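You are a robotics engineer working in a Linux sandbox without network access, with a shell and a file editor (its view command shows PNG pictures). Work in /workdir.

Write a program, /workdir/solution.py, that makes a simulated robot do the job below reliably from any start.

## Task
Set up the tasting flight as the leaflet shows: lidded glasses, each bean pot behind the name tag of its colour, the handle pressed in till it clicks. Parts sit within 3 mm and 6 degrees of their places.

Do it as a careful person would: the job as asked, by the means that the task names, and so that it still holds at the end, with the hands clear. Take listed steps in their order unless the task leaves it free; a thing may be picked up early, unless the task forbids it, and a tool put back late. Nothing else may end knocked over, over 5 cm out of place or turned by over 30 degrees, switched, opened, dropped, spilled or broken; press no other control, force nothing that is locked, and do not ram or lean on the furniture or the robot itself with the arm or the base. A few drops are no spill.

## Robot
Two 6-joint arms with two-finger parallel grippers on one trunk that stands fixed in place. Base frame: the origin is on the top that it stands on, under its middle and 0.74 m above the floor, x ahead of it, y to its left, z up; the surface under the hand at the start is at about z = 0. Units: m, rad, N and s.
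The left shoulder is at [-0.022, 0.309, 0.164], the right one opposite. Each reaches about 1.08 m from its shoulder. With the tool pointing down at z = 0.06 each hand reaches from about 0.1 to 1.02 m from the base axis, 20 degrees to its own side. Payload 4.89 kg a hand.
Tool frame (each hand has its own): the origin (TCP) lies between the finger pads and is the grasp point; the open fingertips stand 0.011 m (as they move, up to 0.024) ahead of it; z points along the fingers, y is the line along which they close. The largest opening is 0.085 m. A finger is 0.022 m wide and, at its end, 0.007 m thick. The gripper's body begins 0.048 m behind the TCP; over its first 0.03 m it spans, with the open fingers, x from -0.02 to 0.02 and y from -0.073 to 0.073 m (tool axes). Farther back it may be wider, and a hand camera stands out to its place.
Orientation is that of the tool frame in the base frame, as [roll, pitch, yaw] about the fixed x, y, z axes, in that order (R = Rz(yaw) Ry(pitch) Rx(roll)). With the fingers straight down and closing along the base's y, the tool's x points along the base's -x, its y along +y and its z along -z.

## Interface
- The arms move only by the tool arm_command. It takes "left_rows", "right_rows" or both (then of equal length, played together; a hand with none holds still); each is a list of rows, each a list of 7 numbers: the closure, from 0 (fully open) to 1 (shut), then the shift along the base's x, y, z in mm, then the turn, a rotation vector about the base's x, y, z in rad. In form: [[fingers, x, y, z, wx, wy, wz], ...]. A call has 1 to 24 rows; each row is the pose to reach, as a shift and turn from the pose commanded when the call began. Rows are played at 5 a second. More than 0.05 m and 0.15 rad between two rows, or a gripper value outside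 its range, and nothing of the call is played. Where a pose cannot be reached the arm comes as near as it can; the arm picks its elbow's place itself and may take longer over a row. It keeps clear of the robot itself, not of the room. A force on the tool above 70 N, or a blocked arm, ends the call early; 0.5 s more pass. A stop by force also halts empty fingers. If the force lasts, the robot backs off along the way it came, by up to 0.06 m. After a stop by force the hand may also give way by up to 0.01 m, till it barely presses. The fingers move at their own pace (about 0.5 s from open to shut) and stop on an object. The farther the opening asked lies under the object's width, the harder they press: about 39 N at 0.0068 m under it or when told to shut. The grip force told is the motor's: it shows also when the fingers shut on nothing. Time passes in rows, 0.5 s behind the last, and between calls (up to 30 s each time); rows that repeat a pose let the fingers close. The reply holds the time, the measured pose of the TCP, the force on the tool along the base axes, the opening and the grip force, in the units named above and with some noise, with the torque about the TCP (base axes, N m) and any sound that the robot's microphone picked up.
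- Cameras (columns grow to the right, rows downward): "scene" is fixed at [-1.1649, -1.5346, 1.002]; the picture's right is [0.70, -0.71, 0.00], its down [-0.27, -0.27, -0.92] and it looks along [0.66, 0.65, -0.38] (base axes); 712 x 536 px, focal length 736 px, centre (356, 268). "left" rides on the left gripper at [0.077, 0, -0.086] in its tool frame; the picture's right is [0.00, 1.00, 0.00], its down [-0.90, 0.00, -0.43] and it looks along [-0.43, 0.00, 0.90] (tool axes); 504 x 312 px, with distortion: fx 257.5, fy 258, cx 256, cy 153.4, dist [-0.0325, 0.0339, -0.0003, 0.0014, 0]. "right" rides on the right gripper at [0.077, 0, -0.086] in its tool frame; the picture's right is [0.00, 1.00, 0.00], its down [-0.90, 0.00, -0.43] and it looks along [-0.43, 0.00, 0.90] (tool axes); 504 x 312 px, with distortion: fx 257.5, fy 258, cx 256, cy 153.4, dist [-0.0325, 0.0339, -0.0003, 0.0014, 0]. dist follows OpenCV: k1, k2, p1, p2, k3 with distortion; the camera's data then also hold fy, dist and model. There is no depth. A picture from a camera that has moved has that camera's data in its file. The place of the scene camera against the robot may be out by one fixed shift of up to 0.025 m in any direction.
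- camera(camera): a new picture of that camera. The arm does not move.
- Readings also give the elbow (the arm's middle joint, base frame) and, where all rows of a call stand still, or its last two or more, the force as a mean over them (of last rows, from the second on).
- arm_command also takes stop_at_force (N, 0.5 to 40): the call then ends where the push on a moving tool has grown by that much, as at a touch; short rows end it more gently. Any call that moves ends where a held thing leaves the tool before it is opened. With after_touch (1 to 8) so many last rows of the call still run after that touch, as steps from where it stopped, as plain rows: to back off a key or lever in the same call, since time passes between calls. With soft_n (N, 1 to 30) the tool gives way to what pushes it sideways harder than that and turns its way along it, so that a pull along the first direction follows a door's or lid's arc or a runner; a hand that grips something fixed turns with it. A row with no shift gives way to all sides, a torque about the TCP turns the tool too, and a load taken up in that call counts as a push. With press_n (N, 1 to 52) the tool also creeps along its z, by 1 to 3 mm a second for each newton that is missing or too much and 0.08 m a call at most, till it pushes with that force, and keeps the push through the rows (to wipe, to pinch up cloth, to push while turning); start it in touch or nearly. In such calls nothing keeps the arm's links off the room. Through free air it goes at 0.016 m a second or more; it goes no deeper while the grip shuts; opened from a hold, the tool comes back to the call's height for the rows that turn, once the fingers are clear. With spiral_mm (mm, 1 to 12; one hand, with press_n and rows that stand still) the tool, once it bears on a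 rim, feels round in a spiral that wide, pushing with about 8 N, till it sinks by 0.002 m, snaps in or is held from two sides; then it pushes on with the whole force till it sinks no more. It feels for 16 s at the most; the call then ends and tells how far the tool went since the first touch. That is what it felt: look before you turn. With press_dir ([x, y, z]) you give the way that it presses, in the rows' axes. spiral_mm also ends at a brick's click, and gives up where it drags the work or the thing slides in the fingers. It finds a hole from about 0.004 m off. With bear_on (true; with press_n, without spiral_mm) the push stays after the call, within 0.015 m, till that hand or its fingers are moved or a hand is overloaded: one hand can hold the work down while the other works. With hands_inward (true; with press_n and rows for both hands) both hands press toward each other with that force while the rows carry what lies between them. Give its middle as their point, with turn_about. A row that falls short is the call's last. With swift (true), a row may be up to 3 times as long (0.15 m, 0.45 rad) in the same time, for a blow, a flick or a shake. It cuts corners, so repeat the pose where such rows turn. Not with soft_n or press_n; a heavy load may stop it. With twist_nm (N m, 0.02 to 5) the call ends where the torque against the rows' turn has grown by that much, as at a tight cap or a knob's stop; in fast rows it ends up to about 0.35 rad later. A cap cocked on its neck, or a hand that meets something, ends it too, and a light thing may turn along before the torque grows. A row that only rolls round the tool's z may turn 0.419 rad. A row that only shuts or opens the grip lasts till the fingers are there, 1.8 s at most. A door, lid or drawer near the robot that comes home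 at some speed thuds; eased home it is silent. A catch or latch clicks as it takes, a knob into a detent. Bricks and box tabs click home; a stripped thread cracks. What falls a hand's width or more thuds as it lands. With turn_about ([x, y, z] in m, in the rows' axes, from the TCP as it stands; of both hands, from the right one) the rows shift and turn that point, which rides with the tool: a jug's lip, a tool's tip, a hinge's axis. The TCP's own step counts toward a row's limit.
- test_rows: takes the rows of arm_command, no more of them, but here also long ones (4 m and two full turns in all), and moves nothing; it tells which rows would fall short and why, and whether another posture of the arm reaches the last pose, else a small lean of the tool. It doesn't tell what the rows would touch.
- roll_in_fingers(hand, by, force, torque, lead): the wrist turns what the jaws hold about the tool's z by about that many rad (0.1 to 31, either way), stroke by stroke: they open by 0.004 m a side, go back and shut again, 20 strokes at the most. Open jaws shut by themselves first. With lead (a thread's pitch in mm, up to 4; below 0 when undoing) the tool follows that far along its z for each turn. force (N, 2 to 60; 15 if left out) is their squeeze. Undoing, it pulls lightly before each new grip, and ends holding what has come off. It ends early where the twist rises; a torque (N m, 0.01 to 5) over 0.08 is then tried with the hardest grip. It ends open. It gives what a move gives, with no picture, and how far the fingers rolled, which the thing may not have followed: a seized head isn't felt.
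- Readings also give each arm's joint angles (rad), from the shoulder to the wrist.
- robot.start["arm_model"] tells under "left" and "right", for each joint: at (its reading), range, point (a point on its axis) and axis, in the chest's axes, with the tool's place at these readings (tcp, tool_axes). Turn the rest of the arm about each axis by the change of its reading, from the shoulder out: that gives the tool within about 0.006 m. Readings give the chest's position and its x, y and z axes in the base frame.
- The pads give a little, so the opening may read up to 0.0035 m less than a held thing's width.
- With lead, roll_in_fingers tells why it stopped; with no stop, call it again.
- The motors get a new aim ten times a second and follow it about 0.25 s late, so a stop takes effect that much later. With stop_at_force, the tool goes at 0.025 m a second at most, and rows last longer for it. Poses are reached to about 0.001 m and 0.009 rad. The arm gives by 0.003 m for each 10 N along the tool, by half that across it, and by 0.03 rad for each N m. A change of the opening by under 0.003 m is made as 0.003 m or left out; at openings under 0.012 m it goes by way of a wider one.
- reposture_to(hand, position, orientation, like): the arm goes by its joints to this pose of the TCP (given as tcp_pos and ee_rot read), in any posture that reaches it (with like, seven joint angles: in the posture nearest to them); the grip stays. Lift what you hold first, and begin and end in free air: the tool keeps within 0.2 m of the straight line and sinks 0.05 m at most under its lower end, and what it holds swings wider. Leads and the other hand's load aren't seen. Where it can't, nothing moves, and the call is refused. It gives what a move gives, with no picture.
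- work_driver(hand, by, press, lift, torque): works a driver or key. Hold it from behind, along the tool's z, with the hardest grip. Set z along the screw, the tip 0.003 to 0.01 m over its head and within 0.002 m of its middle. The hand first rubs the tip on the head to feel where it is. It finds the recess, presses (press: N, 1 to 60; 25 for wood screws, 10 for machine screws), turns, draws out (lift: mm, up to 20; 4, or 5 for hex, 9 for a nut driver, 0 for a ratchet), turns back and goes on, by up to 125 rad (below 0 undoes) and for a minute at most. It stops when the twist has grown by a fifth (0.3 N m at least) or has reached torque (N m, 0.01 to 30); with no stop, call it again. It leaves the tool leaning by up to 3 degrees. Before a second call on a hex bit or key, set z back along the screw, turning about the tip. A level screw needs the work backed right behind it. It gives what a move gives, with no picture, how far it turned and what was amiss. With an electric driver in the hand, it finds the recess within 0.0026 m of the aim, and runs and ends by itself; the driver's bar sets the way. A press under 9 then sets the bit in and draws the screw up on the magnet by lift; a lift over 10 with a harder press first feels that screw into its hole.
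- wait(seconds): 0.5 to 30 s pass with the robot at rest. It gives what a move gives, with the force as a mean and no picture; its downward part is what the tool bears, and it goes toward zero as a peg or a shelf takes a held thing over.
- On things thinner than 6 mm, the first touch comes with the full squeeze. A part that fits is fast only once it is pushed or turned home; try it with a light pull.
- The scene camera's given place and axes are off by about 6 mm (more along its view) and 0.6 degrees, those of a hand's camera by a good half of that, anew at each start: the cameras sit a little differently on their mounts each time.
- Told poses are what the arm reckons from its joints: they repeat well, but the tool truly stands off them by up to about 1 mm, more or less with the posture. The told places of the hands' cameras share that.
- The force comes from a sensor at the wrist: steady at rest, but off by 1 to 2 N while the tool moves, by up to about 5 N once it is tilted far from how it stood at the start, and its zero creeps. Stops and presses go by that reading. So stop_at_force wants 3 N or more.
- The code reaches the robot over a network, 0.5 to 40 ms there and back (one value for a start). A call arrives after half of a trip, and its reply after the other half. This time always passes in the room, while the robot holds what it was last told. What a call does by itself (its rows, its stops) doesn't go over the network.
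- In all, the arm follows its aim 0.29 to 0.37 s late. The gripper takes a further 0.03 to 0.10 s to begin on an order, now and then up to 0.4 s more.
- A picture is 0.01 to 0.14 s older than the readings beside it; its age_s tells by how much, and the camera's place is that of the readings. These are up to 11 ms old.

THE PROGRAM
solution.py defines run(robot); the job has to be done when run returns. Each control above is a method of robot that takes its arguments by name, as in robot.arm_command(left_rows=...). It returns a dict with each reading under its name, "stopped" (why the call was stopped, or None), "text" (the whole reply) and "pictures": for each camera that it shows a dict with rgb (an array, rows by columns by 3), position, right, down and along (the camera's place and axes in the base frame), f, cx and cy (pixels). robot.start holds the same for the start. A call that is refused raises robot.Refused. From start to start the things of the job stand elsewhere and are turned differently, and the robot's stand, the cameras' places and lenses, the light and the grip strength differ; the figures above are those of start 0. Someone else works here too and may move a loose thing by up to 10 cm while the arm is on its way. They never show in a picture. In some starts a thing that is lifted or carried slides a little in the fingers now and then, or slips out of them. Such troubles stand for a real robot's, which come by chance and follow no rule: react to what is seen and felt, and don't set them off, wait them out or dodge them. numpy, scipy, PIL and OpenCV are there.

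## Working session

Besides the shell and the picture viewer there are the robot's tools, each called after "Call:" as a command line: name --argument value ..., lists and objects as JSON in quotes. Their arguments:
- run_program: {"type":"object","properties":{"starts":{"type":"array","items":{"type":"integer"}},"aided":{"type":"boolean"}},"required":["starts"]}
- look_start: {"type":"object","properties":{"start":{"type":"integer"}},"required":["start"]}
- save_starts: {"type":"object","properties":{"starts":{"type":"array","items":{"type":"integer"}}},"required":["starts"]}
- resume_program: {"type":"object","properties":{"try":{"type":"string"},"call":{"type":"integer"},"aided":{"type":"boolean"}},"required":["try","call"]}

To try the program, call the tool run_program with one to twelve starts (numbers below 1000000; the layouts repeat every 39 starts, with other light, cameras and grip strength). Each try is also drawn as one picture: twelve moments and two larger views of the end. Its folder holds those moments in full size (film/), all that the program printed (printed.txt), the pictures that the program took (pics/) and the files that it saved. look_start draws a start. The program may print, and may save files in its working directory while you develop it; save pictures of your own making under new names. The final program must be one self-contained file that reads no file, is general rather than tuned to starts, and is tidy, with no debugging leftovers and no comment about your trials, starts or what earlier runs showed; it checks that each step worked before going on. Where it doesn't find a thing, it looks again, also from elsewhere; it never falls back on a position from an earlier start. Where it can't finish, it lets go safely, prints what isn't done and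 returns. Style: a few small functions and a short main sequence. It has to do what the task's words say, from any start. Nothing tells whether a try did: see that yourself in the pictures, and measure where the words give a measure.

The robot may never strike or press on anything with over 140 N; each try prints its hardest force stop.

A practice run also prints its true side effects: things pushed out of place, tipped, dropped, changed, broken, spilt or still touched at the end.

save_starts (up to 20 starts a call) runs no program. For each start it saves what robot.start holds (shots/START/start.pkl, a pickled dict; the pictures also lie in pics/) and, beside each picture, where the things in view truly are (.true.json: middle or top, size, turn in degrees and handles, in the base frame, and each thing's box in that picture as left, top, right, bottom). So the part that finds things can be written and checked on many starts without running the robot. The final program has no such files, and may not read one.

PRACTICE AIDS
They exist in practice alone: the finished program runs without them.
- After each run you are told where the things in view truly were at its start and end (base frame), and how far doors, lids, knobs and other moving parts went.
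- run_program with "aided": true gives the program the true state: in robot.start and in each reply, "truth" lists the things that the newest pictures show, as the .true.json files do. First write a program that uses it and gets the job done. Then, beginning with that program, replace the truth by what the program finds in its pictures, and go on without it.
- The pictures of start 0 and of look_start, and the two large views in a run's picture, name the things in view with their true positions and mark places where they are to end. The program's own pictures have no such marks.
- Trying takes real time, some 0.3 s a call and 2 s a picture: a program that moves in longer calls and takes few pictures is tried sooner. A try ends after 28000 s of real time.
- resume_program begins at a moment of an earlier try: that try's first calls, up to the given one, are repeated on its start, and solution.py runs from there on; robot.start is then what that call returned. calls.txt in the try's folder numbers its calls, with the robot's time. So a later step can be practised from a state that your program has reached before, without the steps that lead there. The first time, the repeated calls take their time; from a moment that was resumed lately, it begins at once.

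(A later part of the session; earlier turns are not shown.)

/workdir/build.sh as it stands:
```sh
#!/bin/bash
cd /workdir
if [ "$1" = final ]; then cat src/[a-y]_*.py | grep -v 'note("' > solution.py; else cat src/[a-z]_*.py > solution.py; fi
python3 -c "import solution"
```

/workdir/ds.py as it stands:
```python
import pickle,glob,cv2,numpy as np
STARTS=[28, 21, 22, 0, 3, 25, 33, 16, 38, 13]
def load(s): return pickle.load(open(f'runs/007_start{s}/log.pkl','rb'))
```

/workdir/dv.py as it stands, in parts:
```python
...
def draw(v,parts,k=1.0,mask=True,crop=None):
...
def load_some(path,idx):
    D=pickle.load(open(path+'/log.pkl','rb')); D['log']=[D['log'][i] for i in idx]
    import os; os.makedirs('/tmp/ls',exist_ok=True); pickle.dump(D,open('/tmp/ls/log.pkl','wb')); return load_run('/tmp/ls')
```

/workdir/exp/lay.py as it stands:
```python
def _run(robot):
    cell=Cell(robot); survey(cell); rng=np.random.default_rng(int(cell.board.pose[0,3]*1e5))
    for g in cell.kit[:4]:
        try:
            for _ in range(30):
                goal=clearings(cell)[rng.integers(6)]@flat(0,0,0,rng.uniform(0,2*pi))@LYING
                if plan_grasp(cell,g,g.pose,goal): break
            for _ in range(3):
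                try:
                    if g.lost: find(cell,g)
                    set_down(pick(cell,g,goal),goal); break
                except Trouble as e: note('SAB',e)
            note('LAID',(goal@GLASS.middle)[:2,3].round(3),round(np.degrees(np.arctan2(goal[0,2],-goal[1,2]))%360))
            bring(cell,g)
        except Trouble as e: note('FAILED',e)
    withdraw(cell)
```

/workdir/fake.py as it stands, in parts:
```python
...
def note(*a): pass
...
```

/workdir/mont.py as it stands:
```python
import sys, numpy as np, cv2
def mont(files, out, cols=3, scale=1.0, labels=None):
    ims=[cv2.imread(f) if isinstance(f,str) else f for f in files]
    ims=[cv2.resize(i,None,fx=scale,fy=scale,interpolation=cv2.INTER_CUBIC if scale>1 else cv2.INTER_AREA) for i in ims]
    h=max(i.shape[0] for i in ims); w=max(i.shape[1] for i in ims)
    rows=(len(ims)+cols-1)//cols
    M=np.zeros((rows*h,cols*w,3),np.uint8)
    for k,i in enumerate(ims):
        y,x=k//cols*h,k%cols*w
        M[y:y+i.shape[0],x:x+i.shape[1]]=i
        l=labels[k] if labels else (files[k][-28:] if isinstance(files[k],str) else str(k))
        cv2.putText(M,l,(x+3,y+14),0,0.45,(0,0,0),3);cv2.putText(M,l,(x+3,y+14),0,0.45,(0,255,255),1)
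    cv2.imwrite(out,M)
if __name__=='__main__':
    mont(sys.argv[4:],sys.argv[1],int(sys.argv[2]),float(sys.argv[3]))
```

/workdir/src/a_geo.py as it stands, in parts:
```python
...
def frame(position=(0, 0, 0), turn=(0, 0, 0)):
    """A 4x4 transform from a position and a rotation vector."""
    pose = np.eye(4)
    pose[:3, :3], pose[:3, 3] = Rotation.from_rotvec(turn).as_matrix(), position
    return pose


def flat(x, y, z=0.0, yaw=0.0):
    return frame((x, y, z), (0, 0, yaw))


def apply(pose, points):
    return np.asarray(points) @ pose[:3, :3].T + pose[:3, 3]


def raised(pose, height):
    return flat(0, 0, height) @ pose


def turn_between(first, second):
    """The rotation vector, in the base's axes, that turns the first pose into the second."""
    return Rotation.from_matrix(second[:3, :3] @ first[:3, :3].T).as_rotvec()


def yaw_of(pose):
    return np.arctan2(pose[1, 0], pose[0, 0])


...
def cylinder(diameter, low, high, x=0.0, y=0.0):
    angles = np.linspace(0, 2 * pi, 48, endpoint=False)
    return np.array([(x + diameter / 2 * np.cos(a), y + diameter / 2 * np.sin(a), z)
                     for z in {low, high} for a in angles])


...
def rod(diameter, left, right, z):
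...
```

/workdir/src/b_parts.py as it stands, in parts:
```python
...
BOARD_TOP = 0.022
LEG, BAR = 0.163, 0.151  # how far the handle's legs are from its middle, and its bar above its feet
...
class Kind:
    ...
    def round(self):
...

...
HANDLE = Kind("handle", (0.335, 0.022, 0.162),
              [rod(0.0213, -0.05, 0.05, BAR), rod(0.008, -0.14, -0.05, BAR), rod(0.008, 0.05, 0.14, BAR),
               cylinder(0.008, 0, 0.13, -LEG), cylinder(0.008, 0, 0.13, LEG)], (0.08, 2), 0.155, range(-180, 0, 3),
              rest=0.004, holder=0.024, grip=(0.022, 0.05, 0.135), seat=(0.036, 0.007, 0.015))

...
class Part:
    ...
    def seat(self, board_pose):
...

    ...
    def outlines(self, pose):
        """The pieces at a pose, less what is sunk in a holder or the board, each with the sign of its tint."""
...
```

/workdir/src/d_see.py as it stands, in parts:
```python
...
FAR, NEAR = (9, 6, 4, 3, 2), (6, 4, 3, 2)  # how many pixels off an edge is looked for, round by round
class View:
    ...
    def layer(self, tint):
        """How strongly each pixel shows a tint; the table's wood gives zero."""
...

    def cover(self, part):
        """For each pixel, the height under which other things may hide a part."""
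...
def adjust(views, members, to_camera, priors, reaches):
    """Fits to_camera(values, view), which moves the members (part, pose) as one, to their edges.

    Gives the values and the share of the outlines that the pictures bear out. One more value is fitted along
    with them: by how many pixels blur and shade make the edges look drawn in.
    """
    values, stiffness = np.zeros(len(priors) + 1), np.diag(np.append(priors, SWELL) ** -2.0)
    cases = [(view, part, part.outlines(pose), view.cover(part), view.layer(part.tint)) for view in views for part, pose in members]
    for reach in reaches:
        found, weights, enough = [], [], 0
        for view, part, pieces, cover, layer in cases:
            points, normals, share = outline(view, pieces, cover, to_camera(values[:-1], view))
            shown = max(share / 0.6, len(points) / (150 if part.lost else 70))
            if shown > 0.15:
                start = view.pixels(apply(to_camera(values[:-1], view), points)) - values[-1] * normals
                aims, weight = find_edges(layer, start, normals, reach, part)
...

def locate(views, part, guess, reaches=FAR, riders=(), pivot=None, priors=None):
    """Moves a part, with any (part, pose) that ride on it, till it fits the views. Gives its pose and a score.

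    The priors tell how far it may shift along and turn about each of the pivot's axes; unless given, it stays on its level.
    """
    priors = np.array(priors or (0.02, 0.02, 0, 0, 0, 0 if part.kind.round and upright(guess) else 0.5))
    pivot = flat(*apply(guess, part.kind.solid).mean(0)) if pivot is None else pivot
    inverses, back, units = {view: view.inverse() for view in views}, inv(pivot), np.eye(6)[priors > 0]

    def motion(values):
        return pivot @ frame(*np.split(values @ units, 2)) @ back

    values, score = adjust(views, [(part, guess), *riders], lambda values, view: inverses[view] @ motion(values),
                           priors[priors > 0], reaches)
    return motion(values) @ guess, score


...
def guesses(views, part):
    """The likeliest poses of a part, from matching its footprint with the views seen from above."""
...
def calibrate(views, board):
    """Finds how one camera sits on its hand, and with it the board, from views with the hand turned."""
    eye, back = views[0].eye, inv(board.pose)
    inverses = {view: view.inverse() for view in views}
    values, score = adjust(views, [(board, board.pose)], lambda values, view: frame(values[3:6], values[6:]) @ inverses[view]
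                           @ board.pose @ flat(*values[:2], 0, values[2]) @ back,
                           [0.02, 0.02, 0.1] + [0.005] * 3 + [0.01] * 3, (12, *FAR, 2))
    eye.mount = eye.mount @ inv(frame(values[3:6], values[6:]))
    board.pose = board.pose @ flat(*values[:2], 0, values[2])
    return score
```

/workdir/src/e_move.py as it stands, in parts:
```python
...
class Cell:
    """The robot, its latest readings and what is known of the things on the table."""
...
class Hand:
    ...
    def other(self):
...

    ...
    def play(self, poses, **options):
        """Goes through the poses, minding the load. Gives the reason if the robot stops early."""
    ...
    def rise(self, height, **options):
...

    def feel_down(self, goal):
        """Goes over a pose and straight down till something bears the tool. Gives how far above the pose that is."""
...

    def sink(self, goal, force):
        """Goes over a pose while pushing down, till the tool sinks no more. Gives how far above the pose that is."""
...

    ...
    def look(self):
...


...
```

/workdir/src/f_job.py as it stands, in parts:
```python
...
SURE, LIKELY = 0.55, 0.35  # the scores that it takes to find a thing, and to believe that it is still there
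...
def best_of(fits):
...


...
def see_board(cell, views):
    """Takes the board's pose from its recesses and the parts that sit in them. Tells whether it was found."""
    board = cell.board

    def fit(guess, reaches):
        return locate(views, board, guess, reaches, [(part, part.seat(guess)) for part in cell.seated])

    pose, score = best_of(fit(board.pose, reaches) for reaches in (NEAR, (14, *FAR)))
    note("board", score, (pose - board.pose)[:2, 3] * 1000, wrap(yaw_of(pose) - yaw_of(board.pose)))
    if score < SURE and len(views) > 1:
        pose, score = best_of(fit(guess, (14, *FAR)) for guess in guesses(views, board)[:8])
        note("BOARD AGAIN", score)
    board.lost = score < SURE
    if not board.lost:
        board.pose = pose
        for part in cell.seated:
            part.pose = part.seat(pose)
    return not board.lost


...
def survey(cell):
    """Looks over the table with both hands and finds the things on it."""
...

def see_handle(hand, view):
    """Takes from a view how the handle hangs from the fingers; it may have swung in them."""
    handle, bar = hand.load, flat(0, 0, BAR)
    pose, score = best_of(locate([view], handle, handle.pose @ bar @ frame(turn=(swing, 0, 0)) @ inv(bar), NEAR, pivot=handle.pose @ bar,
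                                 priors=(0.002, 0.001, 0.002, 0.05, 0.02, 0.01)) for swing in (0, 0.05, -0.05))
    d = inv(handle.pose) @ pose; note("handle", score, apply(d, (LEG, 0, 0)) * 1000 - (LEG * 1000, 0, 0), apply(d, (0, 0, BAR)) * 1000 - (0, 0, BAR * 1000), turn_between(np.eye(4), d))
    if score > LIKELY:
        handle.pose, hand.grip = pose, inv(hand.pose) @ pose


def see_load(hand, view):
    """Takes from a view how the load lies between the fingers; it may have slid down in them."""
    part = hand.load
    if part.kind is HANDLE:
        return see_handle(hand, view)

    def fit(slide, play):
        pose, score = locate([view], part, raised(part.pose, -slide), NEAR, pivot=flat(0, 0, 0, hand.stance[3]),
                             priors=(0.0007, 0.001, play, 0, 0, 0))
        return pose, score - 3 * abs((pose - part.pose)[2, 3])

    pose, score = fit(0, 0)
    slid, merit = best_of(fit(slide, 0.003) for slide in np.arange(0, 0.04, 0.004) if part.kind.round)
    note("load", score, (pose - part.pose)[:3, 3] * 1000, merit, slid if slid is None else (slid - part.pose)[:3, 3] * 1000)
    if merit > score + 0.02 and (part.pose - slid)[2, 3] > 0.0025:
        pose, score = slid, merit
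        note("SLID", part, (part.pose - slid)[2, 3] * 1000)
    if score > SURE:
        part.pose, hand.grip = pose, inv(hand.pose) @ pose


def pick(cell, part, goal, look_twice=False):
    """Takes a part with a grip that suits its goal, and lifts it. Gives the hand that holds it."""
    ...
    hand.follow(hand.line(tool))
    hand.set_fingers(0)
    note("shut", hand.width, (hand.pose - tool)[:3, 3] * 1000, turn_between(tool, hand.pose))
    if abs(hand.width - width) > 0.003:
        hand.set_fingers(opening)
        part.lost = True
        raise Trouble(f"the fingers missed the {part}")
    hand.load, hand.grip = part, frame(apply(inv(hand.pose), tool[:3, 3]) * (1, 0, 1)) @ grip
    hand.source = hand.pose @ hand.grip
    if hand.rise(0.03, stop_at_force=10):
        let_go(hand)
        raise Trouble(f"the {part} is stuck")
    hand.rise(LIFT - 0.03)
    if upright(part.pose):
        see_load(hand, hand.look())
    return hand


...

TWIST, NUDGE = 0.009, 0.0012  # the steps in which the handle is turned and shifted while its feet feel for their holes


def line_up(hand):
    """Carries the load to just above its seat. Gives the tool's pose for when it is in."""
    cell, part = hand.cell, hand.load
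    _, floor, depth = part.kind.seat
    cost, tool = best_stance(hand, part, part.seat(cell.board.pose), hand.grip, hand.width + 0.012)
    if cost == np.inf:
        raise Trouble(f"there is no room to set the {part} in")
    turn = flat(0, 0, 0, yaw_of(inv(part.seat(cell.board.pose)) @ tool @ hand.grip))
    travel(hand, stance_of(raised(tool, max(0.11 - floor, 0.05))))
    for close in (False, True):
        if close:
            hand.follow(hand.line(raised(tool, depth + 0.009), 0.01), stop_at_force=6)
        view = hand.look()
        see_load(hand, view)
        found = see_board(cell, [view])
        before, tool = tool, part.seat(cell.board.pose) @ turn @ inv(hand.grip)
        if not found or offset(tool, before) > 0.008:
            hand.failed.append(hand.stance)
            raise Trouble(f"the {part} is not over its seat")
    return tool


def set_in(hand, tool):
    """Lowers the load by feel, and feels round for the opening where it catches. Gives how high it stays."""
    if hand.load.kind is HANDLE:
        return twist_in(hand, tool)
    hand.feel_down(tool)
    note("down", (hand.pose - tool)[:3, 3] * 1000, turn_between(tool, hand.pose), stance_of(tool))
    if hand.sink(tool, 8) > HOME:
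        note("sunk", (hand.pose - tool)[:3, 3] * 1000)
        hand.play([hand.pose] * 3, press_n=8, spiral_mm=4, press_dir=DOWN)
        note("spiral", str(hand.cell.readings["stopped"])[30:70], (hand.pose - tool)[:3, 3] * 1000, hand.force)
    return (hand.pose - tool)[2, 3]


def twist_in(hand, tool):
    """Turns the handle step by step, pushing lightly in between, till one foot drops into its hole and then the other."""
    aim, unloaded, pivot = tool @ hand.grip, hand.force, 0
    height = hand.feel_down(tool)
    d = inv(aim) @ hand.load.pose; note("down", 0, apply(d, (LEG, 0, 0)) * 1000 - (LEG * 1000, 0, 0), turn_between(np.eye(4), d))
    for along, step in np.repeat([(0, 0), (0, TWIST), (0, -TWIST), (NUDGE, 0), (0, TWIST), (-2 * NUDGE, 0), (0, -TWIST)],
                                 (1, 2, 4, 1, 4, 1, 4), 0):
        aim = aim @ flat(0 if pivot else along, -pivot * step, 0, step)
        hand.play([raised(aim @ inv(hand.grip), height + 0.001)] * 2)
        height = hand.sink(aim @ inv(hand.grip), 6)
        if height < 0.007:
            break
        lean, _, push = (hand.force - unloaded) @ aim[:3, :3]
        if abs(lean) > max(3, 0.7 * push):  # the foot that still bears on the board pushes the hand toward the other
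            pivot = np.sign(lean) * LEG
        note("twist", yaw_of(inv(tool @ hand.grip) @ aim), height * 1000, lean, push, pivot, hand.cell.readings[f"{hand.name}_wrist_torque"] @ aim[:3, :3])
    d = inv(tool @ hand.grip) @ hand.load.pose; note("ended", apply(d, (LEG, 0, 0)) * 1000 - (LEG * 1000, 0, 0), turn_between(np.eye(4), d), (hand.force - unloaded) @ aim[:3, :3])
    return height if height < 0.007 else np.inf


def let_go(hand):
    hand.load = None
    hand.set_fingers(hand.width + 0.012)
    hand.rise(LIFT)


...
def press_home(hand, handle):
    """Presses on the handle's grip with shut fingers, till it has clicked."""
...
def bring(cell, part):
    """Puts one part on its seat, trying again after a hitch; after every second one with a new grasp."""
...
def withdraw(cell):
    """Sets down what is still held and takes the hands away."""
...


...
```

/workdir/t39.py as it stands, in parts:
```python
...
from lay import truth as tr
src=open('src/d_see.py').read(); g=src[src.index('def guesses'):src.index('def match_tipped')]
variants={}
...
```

View /workdir/v/a.png

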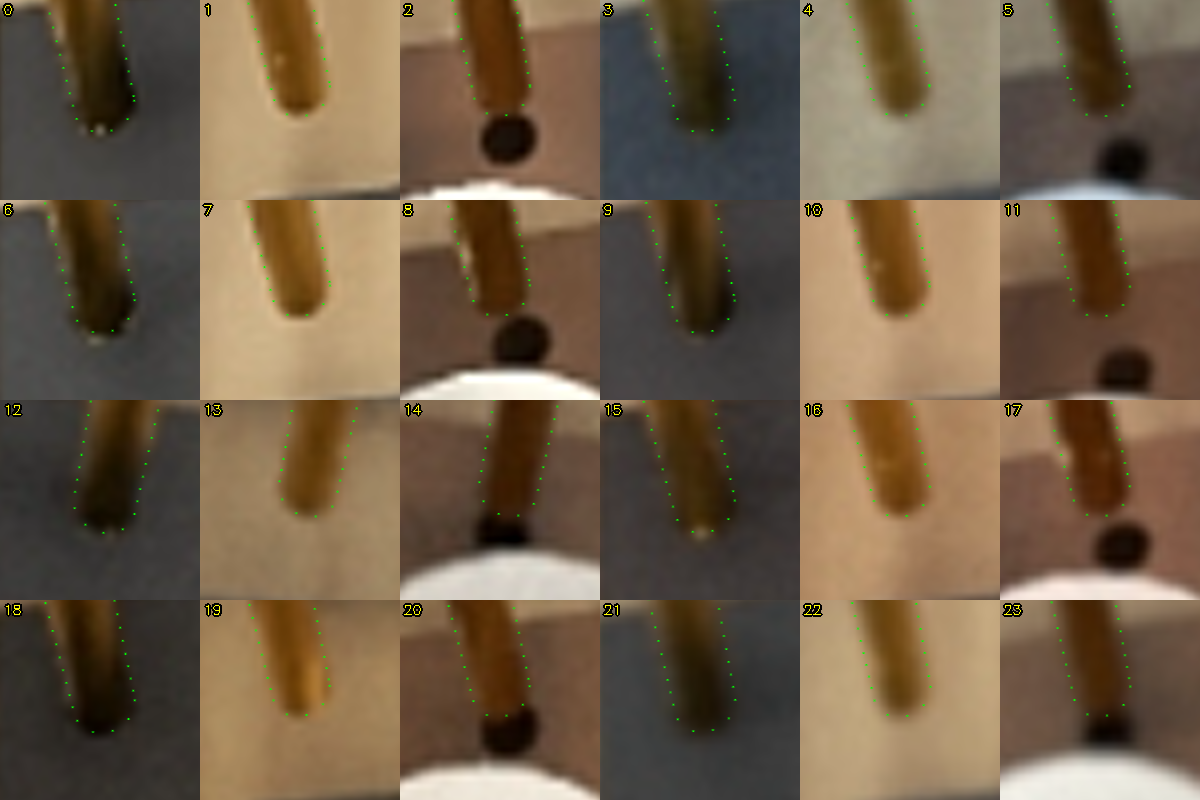

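```bash
cd /workdir && cp -r src old/src_c7 && python3 - <<'E'
p='src/b_parts.py'; s=open(p).read()
s=s.replace("[rod(0.0213, -0.05, 0.05, BAR), rod(0.008, -0.14","[rod(0.022, -0.05, 0.05, BAR), rod(0.008, -0.14")
s=s.replace("cylinder(0.008, 0, 0.13, -LEG), cylinder(0.008, 0, 0.13, LEG)]","cylinder(0.008, 0.002, 0.13, -LEG), cylinder(0.008, 0.002, 0.13, LEG)]")
s=s.replace("rest=0.004, holder=0.024","rest=0.004, holder=0.02")
open(p,'w').write(s)
p='src/d_see.py'; s=open(p).read()
s=s.replace("which moves the members (part, pose) as one","which moves the members (part, outlines) as one")
s=s.replace("cases = [(view, part, part.outlines(pose), view.cover(part), view.layer(part.tint)) for view in views for part, pose in members]",
 "cases = [(view, part, pieces, view.cover(part), view.layer(part.tint)) for view in views for part, pieces in members]")
s=s.replace('''def locate(views, part, guess, reaches=FAR, riders=(), pivot=None, priors=None):
    """Moves a part, with any (part, pose) that ride on it, till it fits the views. Gives its pose and a score.
''','''def locate(views, part, guess, reaches=FAR, riders=(), pivot=None, priors=None, pieces=slice(None)):
    """Moves a part, with any riders on their seats, till its pieces fit the views. Gives its pose and a score.
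''')
s=s.replace('''    values, score = adjust(views, [(part, guess), *riders], lambda values, view: inverses[view] @ motion(values),
                           priors[priors > 0], reaches)
''','''    members = [(part, part.outlines(guess)[pieces])] + [(rider, rider.outlines(rider.seat(guess))) for rider in riders]
    values, score = adjust(views, members, lambda values, view: inverses[view] @ motion(values), priors[priors > 0], reaches)
''')
s=s.replace("    values, score = adjust(views, [(board, board.pose)], lambda values, view: frame(values[3:6], values[6:]) @ inverses[view]\n                           @ board.pose @ flat(*values[:2], 0, values[2]) @ back,\n                           [0.02, 0.02, 0.1] + [0.005] * 3 + [0.01] * 3, (12, *FAR, 2))\n",
'''
    def to_camera(values, view):
        return frame(values[3:6], values[6:]) @ inverses[view] @ board.pose @ flat(*values[:2], 0, values[2]) @ back

    priors = [0.02, 0.02, 0.1] + [0.005] * 3 + [0.01] * 3
    values, score = adjust(views, [(board, board.outlines(board.pose))], to_camera, priors, (12, *FAR, 2))
''')
open(p,'w').write(s)
p='src/f_job.py'; s=open(p).read()
s=s.replace('''    board = cell.board

    def fit(guess, reaches):
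        return locate(views, board, guess, reaches, [(part, part.seat(guess)) for part in cell.seated])

    pose, score = best_of(fit(board.pose, reaches) for reaches in (NEAR, (14, *FAR)))
''','''    board = cell.board
    pose, score = best_of(locate(views, board, board.pose, reaches, cell.seated) for reaches in (NEAR, (14, *FAR)))
''')
s=s.replace("best_of(fit(guess, (14, *FAR)) for guess in guesses(views, board)[:8])","best_of(locate(views, board, guess, (14, *FAR), cell.seated) for guess in guesses(views, board)[:8])")
a=s.index("def see_handle"); b=s.index("def see_load")
s=s[:a]+'''def see_foot(hand, view, slide=0, pitch=0):
    """Takes from the leg in view how the handle has rolled in the fingers; it may also have slid and pitched by about so much."""
    handle = hand.load
    pivot, across = handle.pose @ flat(0, 0, BAR), hand.pose[:3, 1]
    pivot[:3, 1], pivot[:3, 2] = across, np.cross(pivot[:3, 0], across)
    starts = [pivot @ frame((sign * slide, 0, 0), (roll, sign * pitch, 0)) @ inv(pivot) @ handle.pose
              for roll in (0, 0.04, -0.04) for sign in (0, 1, -1)]
    pose, score = best_of(locate([view], handle, start, NEAR, (), pivot, (slide, 0, 0, 0.04, pitch, 0), slice(-1, None)) for start in starts)
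    d = inv(handle.pose) @ pose; note("handle", slide, pitch, score, apply(d, (0, 0, BAR))[0] * 1000, turn_between(np.eye(4), d) * 1000)
    if score > SURE:
        handle.pose, hand.grip = pose, inv(hand.pose) @ pose


'''+s[b:]
s=s.replace("        return see_handle(hand, view)","        return see_foot(hand, view, pitch=0.03)")
s=s.replace('''    hand.source = hand.pose @ hand.grip
''','''    hand.source = part.pose = hand.pose @ hand.grip
    if part.kind is HANDLE:
        see_foot(hand, hand.look(), slide=0.001)
''')
a=s.index("def twist_in"); b=s.index("def let_go")
s=s[:a]+'''def twist_in(hand, tool):
    """Turns the handle step by step, pushing lightly in between, till one foot drops into its hole and then the other."""
    handle, aim, unloaded, pivot = hand.load, tool @ hand.grip, hand.force, 0
    height = hand.feel_down(tool)
    aim0 = aim; d = inv(aim) @ hand.load.pose; note("down", 0, apply(d, (LEG, 0, 0)) * 1000 - (LEG * 1000, 0, 0), turn_between(np.eye(4), d))
    for nudge, twist in FEELING:
        aim = aim @ flat(0 if pivot else nudge, -pivot * twist, 0, twist)
        hand.play([raised(aim @ inv(hand.grip), height + 0.001)] * 2)
        see_foot(hand, hand.look())
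        height = hand.sink(aim @ inv(hand.grip), 6)
        if height < 0.007:
            d = inv(aim0) @ hand.load.pose; note("ended", apply(d, (LEG, 0, 0)) * 1000 - (LEG * 1000, 0, 0), turn_between(np.eye(4), d), (hand.force - unloaded) @ aim[:3, :3])
            return height
        lean, _, push = (hand.force - unloaded) @ aim[:3, :3]
        if abs(lean) > max(3, 0.7 * push):  # the foot that still bears on the board pushes the hand toward the other
            pivot = np.sign(lean) * LEG
        note("twist", yaw_of(inv(aim0) @ aim), height * 1000, lean, push, pivot, hand.cell.readings[f"{hand.name}_wrist_torque"] @ aim[:3, :3])
    handle.pose = flat(*handle.pose[:2, 3], BOARD_TOP, yaw_of(handle.pose))
    see_foot(hand, hand.look(), slide=0.005)
    return np.inf


'''+s[b:]
s=s.replace('''TWIST, NUDGE = 0.009, 0.0012  # the steps in which the handle is turned and shifted while its feet feel for their holes
''','''# The steps, along the bar and about the upright, in which the handle's feet feel for their holes.
FEELING = np.repeat([(0, 0), (0, 0.009), (0, -0.009), (0.0012, 0), (0, 0.009), (-0.0024, 0), (0, -0.009)], (1, 2, 4, 1, 4, 1, 4), 0)
''')
open(p,'w').write(s)
E
./build.sh; cat > exp/tw.py <<'E'

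def _run(robot):
    cell = Cell(robot); survey(cell); part = cell.kit[-1]
    hand = pick(cell, part, part.seat(cell.board.pose), True)
    for a, e, w in ((0, 0, 0), (0.001, 0, 0), (-0.001, 0, 0), (0, 0.0015, 0), (0, 0, 0.008), (0.002, 0, 0), (-0.002, 0, 0), (0, 0, 0)):
        tool = line_up(hand); t0 = cell.readings["time"]; b = cell.board.pose
        h = twist_in(hand, tool @ hand.grip @ flat(a, e, 0, w) @ inv(hand.grip))
        note("TRIAL", a, e, w, "height", h * 1000, "took", cell.readings["time"] - t0, b[:2, 3])
        hand.rise(0.08)
    hand.grip = frame((0, 0, -0.008)) @ hand.grip
    bring(cell, part); press_home(hand, part); withdraw(cell)
E
grep -n "confirm handle" runs/024_start74/notes.txt | head -1; python3 mkresume.py 024_start74 116 exp/tw.py; cat shots/*/pics/*.true.json 2>/dev/null | grep -o '"name": "[^"]*"' | sort | uniq -c
```

```text
216:[699 p118] confirm handle 0.812 [ 0.2318 -0.5416] -0.00197 [0.4732 0.1578 0.242  1.654  0.599 ]
call 467 hand right load None time 688.9
    477 "name": "aroma lid"
     21 "name": "carry handle"
    120 "name": "flight board"
     96 "name": "green bean pot"
     51 "name": "green name tag"
      3 "name": "leaflet"
     99 "name": "orange bean pot"
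    120 "name": "orange name tag"
    117 "name": "purple bean pot"
    120 "name": "purple name tag"
    117 "name": "red bean pot"
    120 "name": "red name tag"
    459 "name": "tasting glass"
```

Call:
resume_program --try "024_start74" --call 467

```text
start 74: the program ran to its end; ended at 1192 s after 447 calls; force stops 0; side effects: none; picture: runs/025_start74/film.png
truly, at the start (base frame, m): flight board middle [0.262, 0.12, 0.011], turned 128.0 degrees; tasting glass middle [0.222, 0.403, 0.03], turned -95.0 degrees; aroma lid middle [0.393, 0.417, 0.014], turned -78.0 degrees; red bean pot middle [0.363, -0.104, 0.016], turned -120.0 degrees; red name tag middle [0.436, -0.174, 0.023], turned -85.0 degrees; tasting glass middle [0.229, 0.521, 0.03], turned -46.0 degrees; aroma lid middle [0.394, 0.511, 0.014], turned -83.0 degrees; orange bean pot middle [0.278, -0.13, 0.016], turned 16.0 degrees; orange name tag middle [0.492, -0.169, 0.023], turned -85.0 degrees; tasting glass middle [0.294, 0.367, 0.03], turned -86.0 degrees; aroma lid middle [0.505, 0.395, 0.014], turned -90.0 degrees; purple bean pot middle [0.351, -0.17, 0.016], turned 52.0 degrees; purple name tag middle [0.431, -0.11, 0.023], turned -85.0 degrees; tasting glass middle [0.298, 0.441, 0.03], turned -70.0 degrees; aroma lid middle [0.474, 0.51, 0.014], turned -110.0 degrees; green bean pot middle [0.258, -0.226, 0.016], turned 59.0 degrees
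truly, at the end (base frame, m): flight board middle [0.262, 0.12, 0.011], turned 128.0 degrees; aroma lid middle [0.169, 0.181, 0.079], turned -145.0 degrees; red bean pot middle [0.34, 0.048, 0.029], turned -143.0 degrees; red name tag middle [0.369, 0.071, 0.03], turned 128.0 degrees; orange name tag middle [0.326, 0.126, 0.03], turned 128.0 degrees; tasting glass middle [0.169, 0.181, 0.042], turned -146.0 degrees; aroma lid middle [0.297, 0.015, 0.079], turned -150.0 degrees; purple name tag middle [0.282, 0.181, 0.03], turned 128.0 degrees; green name tag middle [0.24, 0.237, 0.03], turned 128.0 degrees; carry handle middle [0.233, 0.098, 0.087], turned -52.0 degrees
[761 p17] TRIAL 0 0 0 height 1.17 took 44.8 [0.2628 0.1205]
[774 p20] TRIAL 0.001 0 0 height 0.772 took 5.4 [0.2626 0.1205]
[794 p24] TRIAL -0.001 0 0 height 1.39 took 12.4 [0.2628 0.1203]
[827 p32] TRIAL 0 0.0015 0 height 1.48 took 24.4 [0.2627 0.1206]
[861 p41] TRIAL 0 0 0.008 height 0.344 took 26.8 [0.2622 0.1204]
[924 p61] TRIAL 0.002 0 0 height inf took 55.1 [0.2621 0.1197]
[937 p64] TRIAL -0.002 0 0 height 1.18 took 5.3 [0.2618 0.1197]
[952 p67] TRIAL 0 0 0 height 0.478 took 7.5 [0.262  0.1196]
[1008 p87] TROUBLE handle the handle did not go in
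[1088 p107] TROUBLE handle the handle did not go in
[1145 p127] TROUBLE handle the handle did not go in
[1180 p132] PRESSED snap [ 0.0818 -0.4328 -2.1833] [-6.3, -9.8, 51.8]
left 0 real 2028 cpu 15 sim 1192.3
```

```bash
cd /workdir && cat > tw.sh <<'E'
grep "twist\|down\|TRIAL\|\] handle\|ended" runs/$1/notes.txt | sed -n '/\] handle/,$p' | sed 's/[][]/ /g' | awk '/twist/ {printf "%.0f:%.1f,%.0f/%.0f%s ", $4*1000,$5,$6,$7,($8>0?"+":($8<0?"-":"")); next} /handle/ {if ($4>0) printf "\nSLIDE x%.1f r%.0f ",$7,$8; else if ($5>0) printf "HANG r%.0f p%.0f ",$8,$9; else printf "(%.0f)",$8; next} /down/ {printf "\nDOWN %.1f %.1f h%.1f rpy %.0f %.0f %.0f: ", $5,$6,$7,$8*1000,$9*1000,$10*1000; next} /ended/ {printf "\nEND %.1f %.1f rpy %.0f %.0f %.0f F %.0f %.0f", $4,$5,$7*1000,$8*1000,$9*1000,$10,$11; next} {printf "\n"$0"\n"}'; echo
E
bash tw.sh 025_start74; grep "board" runs/025_start74/notes.txt | cut -c1-70 | head -8
```

```text
SLIDE x-0.9 r-4 HANG r-3 p-3 HANG r-1 p1 HANG r4 p3 
DOWN 0.2 -0.3 h14.7 rpy -4 0 0: (-2)0:13.7,-4/7 (4)9:14.1,-1/5 (-6)18:13.9,-1/6 (-34)9:13.8,-3/5 (1)0:13.5,-4/6 (-2)-9:13.3,-4/6 (19)-18:13.7,-4/4- (22)-18:13.4,-4/4- (26)-9:13.4,-2/7- (-3)0:13.4,-1/6- (-49)
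END -0.6 4.4 rpy -3 3 9 F -2 -4
 761 p17  TRIAL 0 0 0 height 1.17 took 44.8  0.2628 0.1205 
HANG r-37 p-15 HANG r5 p0 
DOWN 0.3 0.0 h0.9 rpy -1 -6 1: (-1)
END 0.5 0.0 rpy -1 1 0 F -1 0
 774 p20  TRIAL 0.001 0 0 height 0.772 took 5.4  0.2626 0.1205 
HANG r1 p4 HANG r-1 p1 
DOWN 0.6 -1.6 h13.4 rpy -4 -5 -1: (-2)-0:12.6,1/6 (3)
END -0.5 1.7 rpy 1 2 10 F -0 0
 794 p24  TRIAL -0.001 0 0 height 1.39 took 12.4  0.2628 0.1203 
HANG r-9 p-21 HANG r3 p-0 
DOWN 0.7 -0.8 h14.5 rpy 2 -5 -4: (7)-0:13.8,0/7 (9)9:13.7,1/7 (5)18:12.2,-8/4- (13)9:12.7,-2/4- (19)-0:12.7,-1/4- (19)
END 0.8 -6.4 rpy -1 -6 -11 F 0 5
 827 p32  TRIAL 0 0.0015 0 height 1.48 took 24.4  0.2627 0.1206 
HANG r30 p2 HANG r-1 p3 
DOWN -0.3 -1.3 h10.7 rpy 3 7 -6: (-9)0:12.4,4/6+ (0)9:12.1,7/6+ (-10)18:12.1,4/6+ (-2)9:12.1,3/5+ (-12)0:11.0,5/6+ (-10)-9:10.9,6/6+ (-12)
END -0.7 0.1 rpy 3 2 -19 F 0 -1
 861 p41  TRIAL 0 0 0.008 height 0.344 took 26.8  0.2622 0.1204 
HANG r-7 p3 HANG r-1 p3 
DOWN 1.5 0.3 h14.3 rpy -3 -8 1: (1)0:13.1,-2/8 (-9)9:13.0,0/4 (-1)18:12.8,1/7 (-3)9:12.6,0/4 (23)0:12.6,0/8 (26)-9:12.8,-2/7 (15)-18:12.3,0/5 (14)-18:12.5,0/5 (2)-9:12.5,-0/4 (-2)0:12.5,2/5 (-10)9:12.6,1/4 (4)18:12.6,1/7 (0)18:12.3,1/5 (6)9:12.4,-0/7 (13)0:11.9,-4/5- (8)-9:12.0,-6/6- (42)-18:12.2,-4/5- 
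SLIDE x-0.7 r39 
 924 p61  TRIAL 0.002 0 0 height inf took 55.1  0.2621 0.1197 
HANG r-6 p1 HANG r2 p2 
DOWN -0.8 0.7 h-0.3 rpy 8 4 -3: (-8)
END -0.1 0.6 rpy 1 1 1 F -0 0
 937 p64  TRIAL -0.002 0 0 height 1.18 took 5.3  0.2618 0.1197 
HANG r10 p-9 HANG r-4 p7 
DOWN -0.5 0.7 h13.9 rpy 2 -3 2: (-4)
END 1.3 -0.6 rpy -2 -12 -1 F -1 0
 952 p67  TRIAL 0 0 0 height 0.478 took 7.5  0.262  0.1196 
HANG r4 p4 HANG r-1 p3 
DOWN 0.5 0.9 h21.9 rpy 2 -3 3: (-6)-0:21.4,-0/7 (-3)9:21.4,-0/4 (-6)18:21.1,2/5 (-1)9:21.2,1/7 (3)0:21.1,1/7 (5)-9:21.1,0/8 (-0)-18:21.1,-2/5 (1)-18:21.2,0/8 (-8)-9:21.2,0/6 (-6)0:21.1,-0/7 (-11)9:21.1,1/5 (-5)18:21.1,-0/4 (3)18:21.1,1/5 (0)9:21.1,1/7 (9)0:21.2,-0/5 (2)-9:20.8,-0/5 (0)-18:20.9,1/6 
SLIDE x1.2 r-1 HANG r6 p-17 HANG r-2 p-0 
DOWN -0.7 -0.7 h17.5 rpy 4 1 -3: (2)-0:17.7,-7/7- (-7)9:17.6,-7/6- (-44)18:17.0,-6/6- (-45)9:16.8,-5/5- (-6)-0:16.9,-6/7- (4)-9:17.0,-5/6- (16)-18:16.6,-4/4- (40)-18:16.5,-4/4- (37)-9:16.2,-3/5- (5)0:16.0,-3/4- (-6)9:16.1,-6/6- (-37)18:15.5,-5/5- (-52)18:14.9,-6/6- (-37)9:14.7,-4/5- (-15)0:14.5,-5/5- (2)-9:14.8,-6/5- (38)-18:13.9,-3/5- 
SLIDE x-0.3 r51 HANG r1 p-6 HANG r-8 p13 
DOWN 0.4 -0.5 h13.8 rpy 5 -3 -3: (2)-0:13.4,-0/4 (-2)9:13.4,0/4 (-4)18:13.3,0/5 (3)9:13.5,-0/6 (9)-0:13.3,-1/4 (7)-9:13.2,-0/4 (4)-18:13.3,0/4 (-0)-18:13.5,-0/7 (-4)-9:13.5,1/7 (-2)-0:13.4,0/4 (-2)9:13.1,0/7 (4)18:13.2,1/7 (-1)18:13.2,2/4 (6)9:13.0,1/5 (5)0:13.0,1/5 (0)-9:13.1,-0/4 (1)-18:13.1,-1/4 
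SLIDE x2.6 r6 HANG r1 p-5 HANG r-8 p6 
DOWN -0.0 0.4 h14.2 rpy 1 -2 -2: (4)0:13.9,-1/7 (2)
END 0.1 0.6 rpy -1 -2 8 F -1 -2
[712 p5] board 0.856 [-0.3512  0.518 ] -0.000221
[716 p6] board 0.827 [ 0.3388 -0.6298] -0.000434
[764 p18] board 0.859 [-0.7108  0.7365] -0.000308
[769 p19] board 0.813 [ 0.4993 -0.6713] 0.000597
[778 p21] board 0.875 [-0.3925  0.2438] -0.00133
[782 p22] board 0.804 [ 0.6017 -0.5269] 0.00226
[798 p25] board 0.852 [-0.6386  1.0655] -0.000399
[802 p26] board 0.809 [ 0.5694 -0.7621] 0.000723
```

```bash
cd /workdir && cat > t50.py <<'E'
from dv import *
import sys
ims=[]
idx=list(range(5,18))+list(range(89,102))
V=load_some('runs/025_start74',idx)
for k,(v,w) in enumerate(zip(V,V[1:])):
    if idx[k+1]!=idx[k]+1: continue
    h=v.load; h.pose=v.tool@w.l['grip']; b=w.P[0].pose
    c=min((apply(b,(x,0.036,BOARD_TOP)) for x in (-LEG,LEG)),key=lambda p:norm(p-apply(h.pose,(LEG,0,0))))
    print(k,((apply(h.pose,(LEG,0,0))-c)@h.pose[:3,:3]*1000).round(1),(np.array(v.l['last'][v.hand+'_ft_force'])@h.pose[:3,:3]).round(1),(np.array(v.l['last'][v.hand+'_wrist_torque'])@h.pose[:3,:3]).round(2))
    ims.append(draw(v,[h],8,False,(c,100)))
mont(ims,'v/a.png',6,1)
E
python3 t50.py
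```

```text
0 [-0.5  0.6  8.5] [ 1.   0.9 -1.7] [-0.12  0.16 -0.04]
1 [ 0.2 -0.4  0.6] [ 1.   0.8 -1.9] [-0.1   0.13 -0.01]
2 [-0.  -0.  -0.8] [-2.   0.   2.5] [-0.24 -0.   -0.16]
3 [-0.3  0.3 -1.1] [-2.6 -1.2  1.4] [-0.39  0.2  -0.33]
4 [-0.  -0.6 -1.1] [-2.6  0.6  3.2] [-0.02  0.12 -0.02]
5 [ 0.2  0.4 -1.1] [0.2 0.2 0.2] [-0.17 -0.08 -0.11]
6 [ 0.   0.3 -1.3] [-2.8  0.9  3.1] [-0.01 -0.12  0.06]
7 [-0.2  0.1 -1.8] [-4.8  1.7  4. ] [0.09 0.06 0.19]
8 [ 0.2  0.3 -1.2] [-2.   1.2  0.3] [0.11 0.26 0.19]
9 [ 0.5  0.3 -1.1] [ 0.7 -0.1 -0.8] [-0.16  0.15 -0.05]
10 [-0.   0.1 -1.8] [-0.7 -0.8  2.1] [-0.28 -0.16 -0.18]
11 [ 0.6 -0.5 -1.5] [-1.2 -1.8  0.9] [-0.44  0.08 -0.41]
13 [-0.4 -0.3  2.9] [-1.  -0.2 -1. ] [-0.12  0.17 -0.08]
14 [-0.3 -0.5  3. ] [-4.4 -0.8  3.8] [-0.28  0.08 -0.23]
15 [ 0.3 -1.   3. ] [-4.7 -1.4  3.7] [-0.44 -0.04 -0.38]
16 [ 0.1 -0.3  2.2] [-3.5  0.6  3.4] [-0.13  0.04 -0.06]
17 [ 0.2 -0.5  2.3] [-3.6 -0.9  3.3] [-0.42 -0.01 -0.34]
18 [ 0.2 -0.2  2.2] [-4.5  0.2  4.7] [-0.25 -0.1  -0.17]
19 [-0.4  0.1  1.6] [-3.7  2.3  2.5] [0.05 0.19 0.17]
20 [0.9 0.6 2.7] [-2.4  2.2  2.1] [0.09 0.03 0.19]
21 [ 0.2 -0.3  1.9] [-0.2  1.3  1.1] [ 0.08 -0.12  0.18]
22 [-0.5 -0.6  0.9] [-2.4  2.2  2. ] [0.19 0.05 0.28]
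23 [ 0.  -0.6  1.1] [-1.7 -0.4  0.1] [-0.16  0.12 -0.11]
24 [-0.4 -1.4  0.7] [-3.9 -1.2  3.6] [-0.42 -0.02 -0.35]
```

View /workdir/v/a.png

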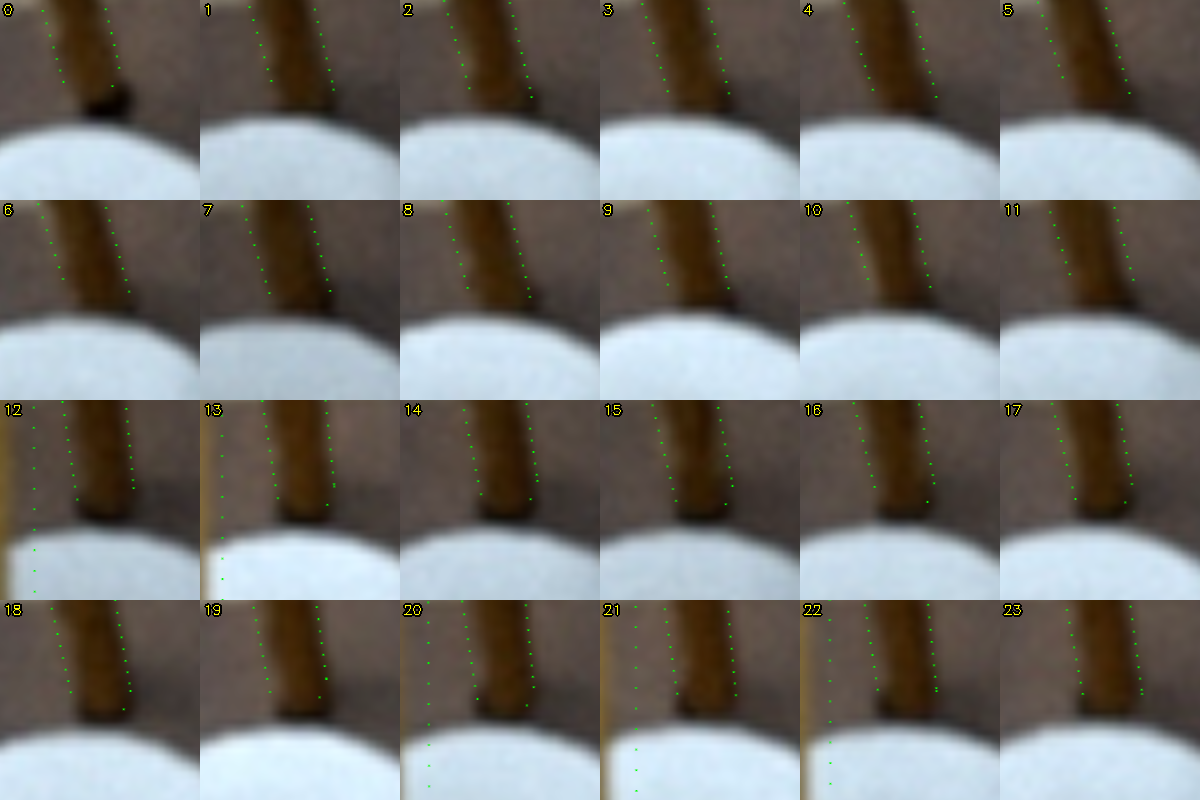

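```bash
cd /workdir && python3 - <<'E'
p='src/f_job.py'; s=open(p).read()
s=s.replace('''def see_foot(hand, view, slide=0, pitch=0):
    """Takes from the leg in view how the handle has rolled in the fingers; it may also have slid and pitched by about so much."""
''','''def see_foot(hand, view, slide=0, pitch=0.03):
    """Takes from the leg in view how the handle has rolled in the fingers; it may also have slid or pitched by about so much."""
''')
s=s.replace("return see_foot(hand, view, pitch=0.03)","return see_foot(hand, view)")
s=s.replace('''    hand.source = part.pose = hand.pose @ hand.grip
    if part.kind is HANDLE:
        see_foot(hand, hand.look(), slide=0.001)
''','''    hand.source = hand.pose @ hand.grip
''')
a=s.index("def twist_in"); b=s.index("def let_go")
s=s[:a]+'''def peck_in(hand, seat):
    """Sets the handle's feet down at spot after spot about its seat, giving way where the holes' rims push them along."""
    handle, unloaded = hand.load, hand.force
    for nudge, twist in itertools.product((0, 0.0015, -0.0015), (0, 0.006, -0.006)):
        tool = seat @ flat(nudge, -LEG * twist, 0, twist) @ inv(hand.grip)
        hand.feel_down(tool)
        d = inv(seat) @ hand.load.pose; note("down", 0, apply(d, (LEG, 0, 0)) * 1000 - (LEG * 1000, 0, 0), turn_between(np.eye(4), d))
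        for _ in range(4):
            height = hand.sink(tool, 8)
            if height < 0.005:
                d = inv(seat) @ hand.load.pose; note("ended", apply(d, (LEG, 0, 0)) * 1000 - (LEG * 1000, 0, 0), turn_between(np.eye(4), d), (hand.force - unloaded) @ seat[:3, :3])
                return height
            lean = (hand.force - unloaded) @ seat[:3, 0]
            note("twist", apply(inv(seat) @ handle.pose, (0, 0, BAR))[0] * 10, height * 1000, lean, (hand.force - unloaded)[2], 0)
            if abs(lean) < 2:
                break
            tool = frame(0.0002 * lean * seat[:3, 0]) @ tool
        slid = handle.pose[2, 3] > BOARD_TOP + 0.002  # the feet met the board early, and now stand level on it
        if slid:
            hand.grip = inv(hand.pose) @ flat(*handle.pose[:2, 3], BOARD_TOP, yaw_of(handle.pose))
        hand.rise(0.016)
        see_foot(hand, hand.look(), *((0.005, 0) if slid else ()))
    return np.inf


'''+s[b:]
s=s.replace("        return twist_in(hand, tool)","        return peck_in(hand, tool @ hand.grip)")
a=s.index("# The steps, along the bar"); b=s.index("def line_up")
s=s[:a]+"\n"+s[b:]
open(p,'w').write(s)
E
cat > exp/tw.py <<'E'

def _run(robot):
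    cell = Cell(robot); survey(cell); part = cell.kit[-1]
    hand = pick(cell, part, part.seat(cell.board.pose), True)
    for a, e, w in ((0, 0, 0), (0.001, 0, 0), (-0.001, 0, 0), (0, 0.001, 0), (0, 0, 0.008), (0.002, 0, 0), (-0.002, 0, 0), (0, 0, -0.008), (0, 0, 0)):
        tool = line_up(hand); t0 = cell.readings["time"]; b = cell.board.pose
        h = peck_in(hand, tool @ hand.grip @ flat(a, e - LEG * w, 0, w))
        note("TRIAL", a, e, w, "height", h * 1000, "took", cell.readings["time"] - t0, b[:2, 3])
        hand.rise(0.08)
    hand.grip = frame((0, 0, -0.008)) @ hand.grip
    bring(cell, part); press_home(hand, part); withdraw(cell)
E
python3 mkresume.py 024_start74 116 exp/tw.py
```

```text
call 467 hand right load None time 688.9
```

Call:
resume_program --try "024_start74" --call 467

```text
start 74: the program ran to its end; ended at 979 s after 200 calls; force stops 0; side effects: none; picture: runs/026_start74/film.png
truly, at the start (base frame, m): flight board middle [0.262, 0.12, 0.011], turned 128.0 degrees; tasting glass middle [0.222, 0.403, 0.03], turned -95.0 degrees; aroma lid middle [0.393, 0.417, 0.014], turned -78.0 degrees; red bean pot middle [0.363, -0.104, 0.016], turned -120.0 degrees; red name tag middle [0.436, -0.174, 0.023], turned -85.0 degrees; tasting glass middle [0.229, 0.521, 0.03], turned -46.0 degrees; aroma lid middle [0.394, 0.511, 0.014], turned -83.0 degrees; orange bean pot middle [0.278, -0.13, 0.016], turned 16.0 degrees; orange name tag middle [0.492, -0.169, 0.023], turned -85.0 degrees; tasting glass middle [0.294, 0.367, 0.03], turned -86.0 degrees; aroma lid middle [0.505, 0.395, 0.014], turned -90.0 degrees; purple bean pot middle [0.351, -0.17, 0.016], turned 52.0 degrees; purple name tag middle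 [0.431, -0.11, 0.023], turned -85.0 degrees; tasting glass middle [0.298, 0.441, 0.03], turned -70.0 degrees; aroma lid middle [0.474, 0.51, 0.014], turned -110.0 degrees; green bean pot middle [0.258, -0.226, 0.016], turned 59.0 degrees
truly, at the end (base frame, m): flight board middle [0.263, 0.12, 0.011], turned 128.0 degrees; aroma lid middle [0.17, 0.181, 0.079], turned -145.0 degrees; red bean pot middle [0.341, 0.048, 0.029], turned -143.0 degrees; red name tag middle [0.37, 0.071, 0.03], turned 128.0 degrees; orange name tag middle [0.327, 0.126, 0.03], turned 128.0 degrees; tasting glass middle [0.17, 0.181, 0.042], turned -146.0 degrees; carry handle middle [0.234, 0.098, 0.087], turned -52.0 degrees
[721 p5] TRIAL 0 0 0 height 0.237 took 4.3 [0.2627 0.1204]
[733 p7] TRIAL 0.001 0 0 height 0.119 took 4.4 [0.2626 0.1203]
[750 p9] TRIAL -0.001 0 0 height -0.0266 took 9.1 [0.2627 0.1205]
[762 p11] TRIAL 0 0.001 0 height 0.155 took 4.4 [0.2625 0.1205]
[794 p15] TRIAL 0 0 0.008 height -0.322 took 24.3 [0.2625 0.1204]
[842 p23] TRIAL 0.002 0 0 height 0.00806 took 41.1 [0.2626 0.1204]
[873 p28] TRIAL -0.002 0 0 height 0.178 took 22.4 [0.2627 0.1202]
[892 p31] TRIAL 0 0 -0.008 height -0.363 took 11.2 [0.2627 0.1201]
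[904 p33] TRIAL 0 0 0 height -0.272 took 4.3 [0.2628 0.1203]
[967 p42] PRESSED snap [ 0.3726  0.7486 -2.0833] [-6.9, -10.6, 50.7]
left 0 real 843 cpu 7 sim 978.8
```

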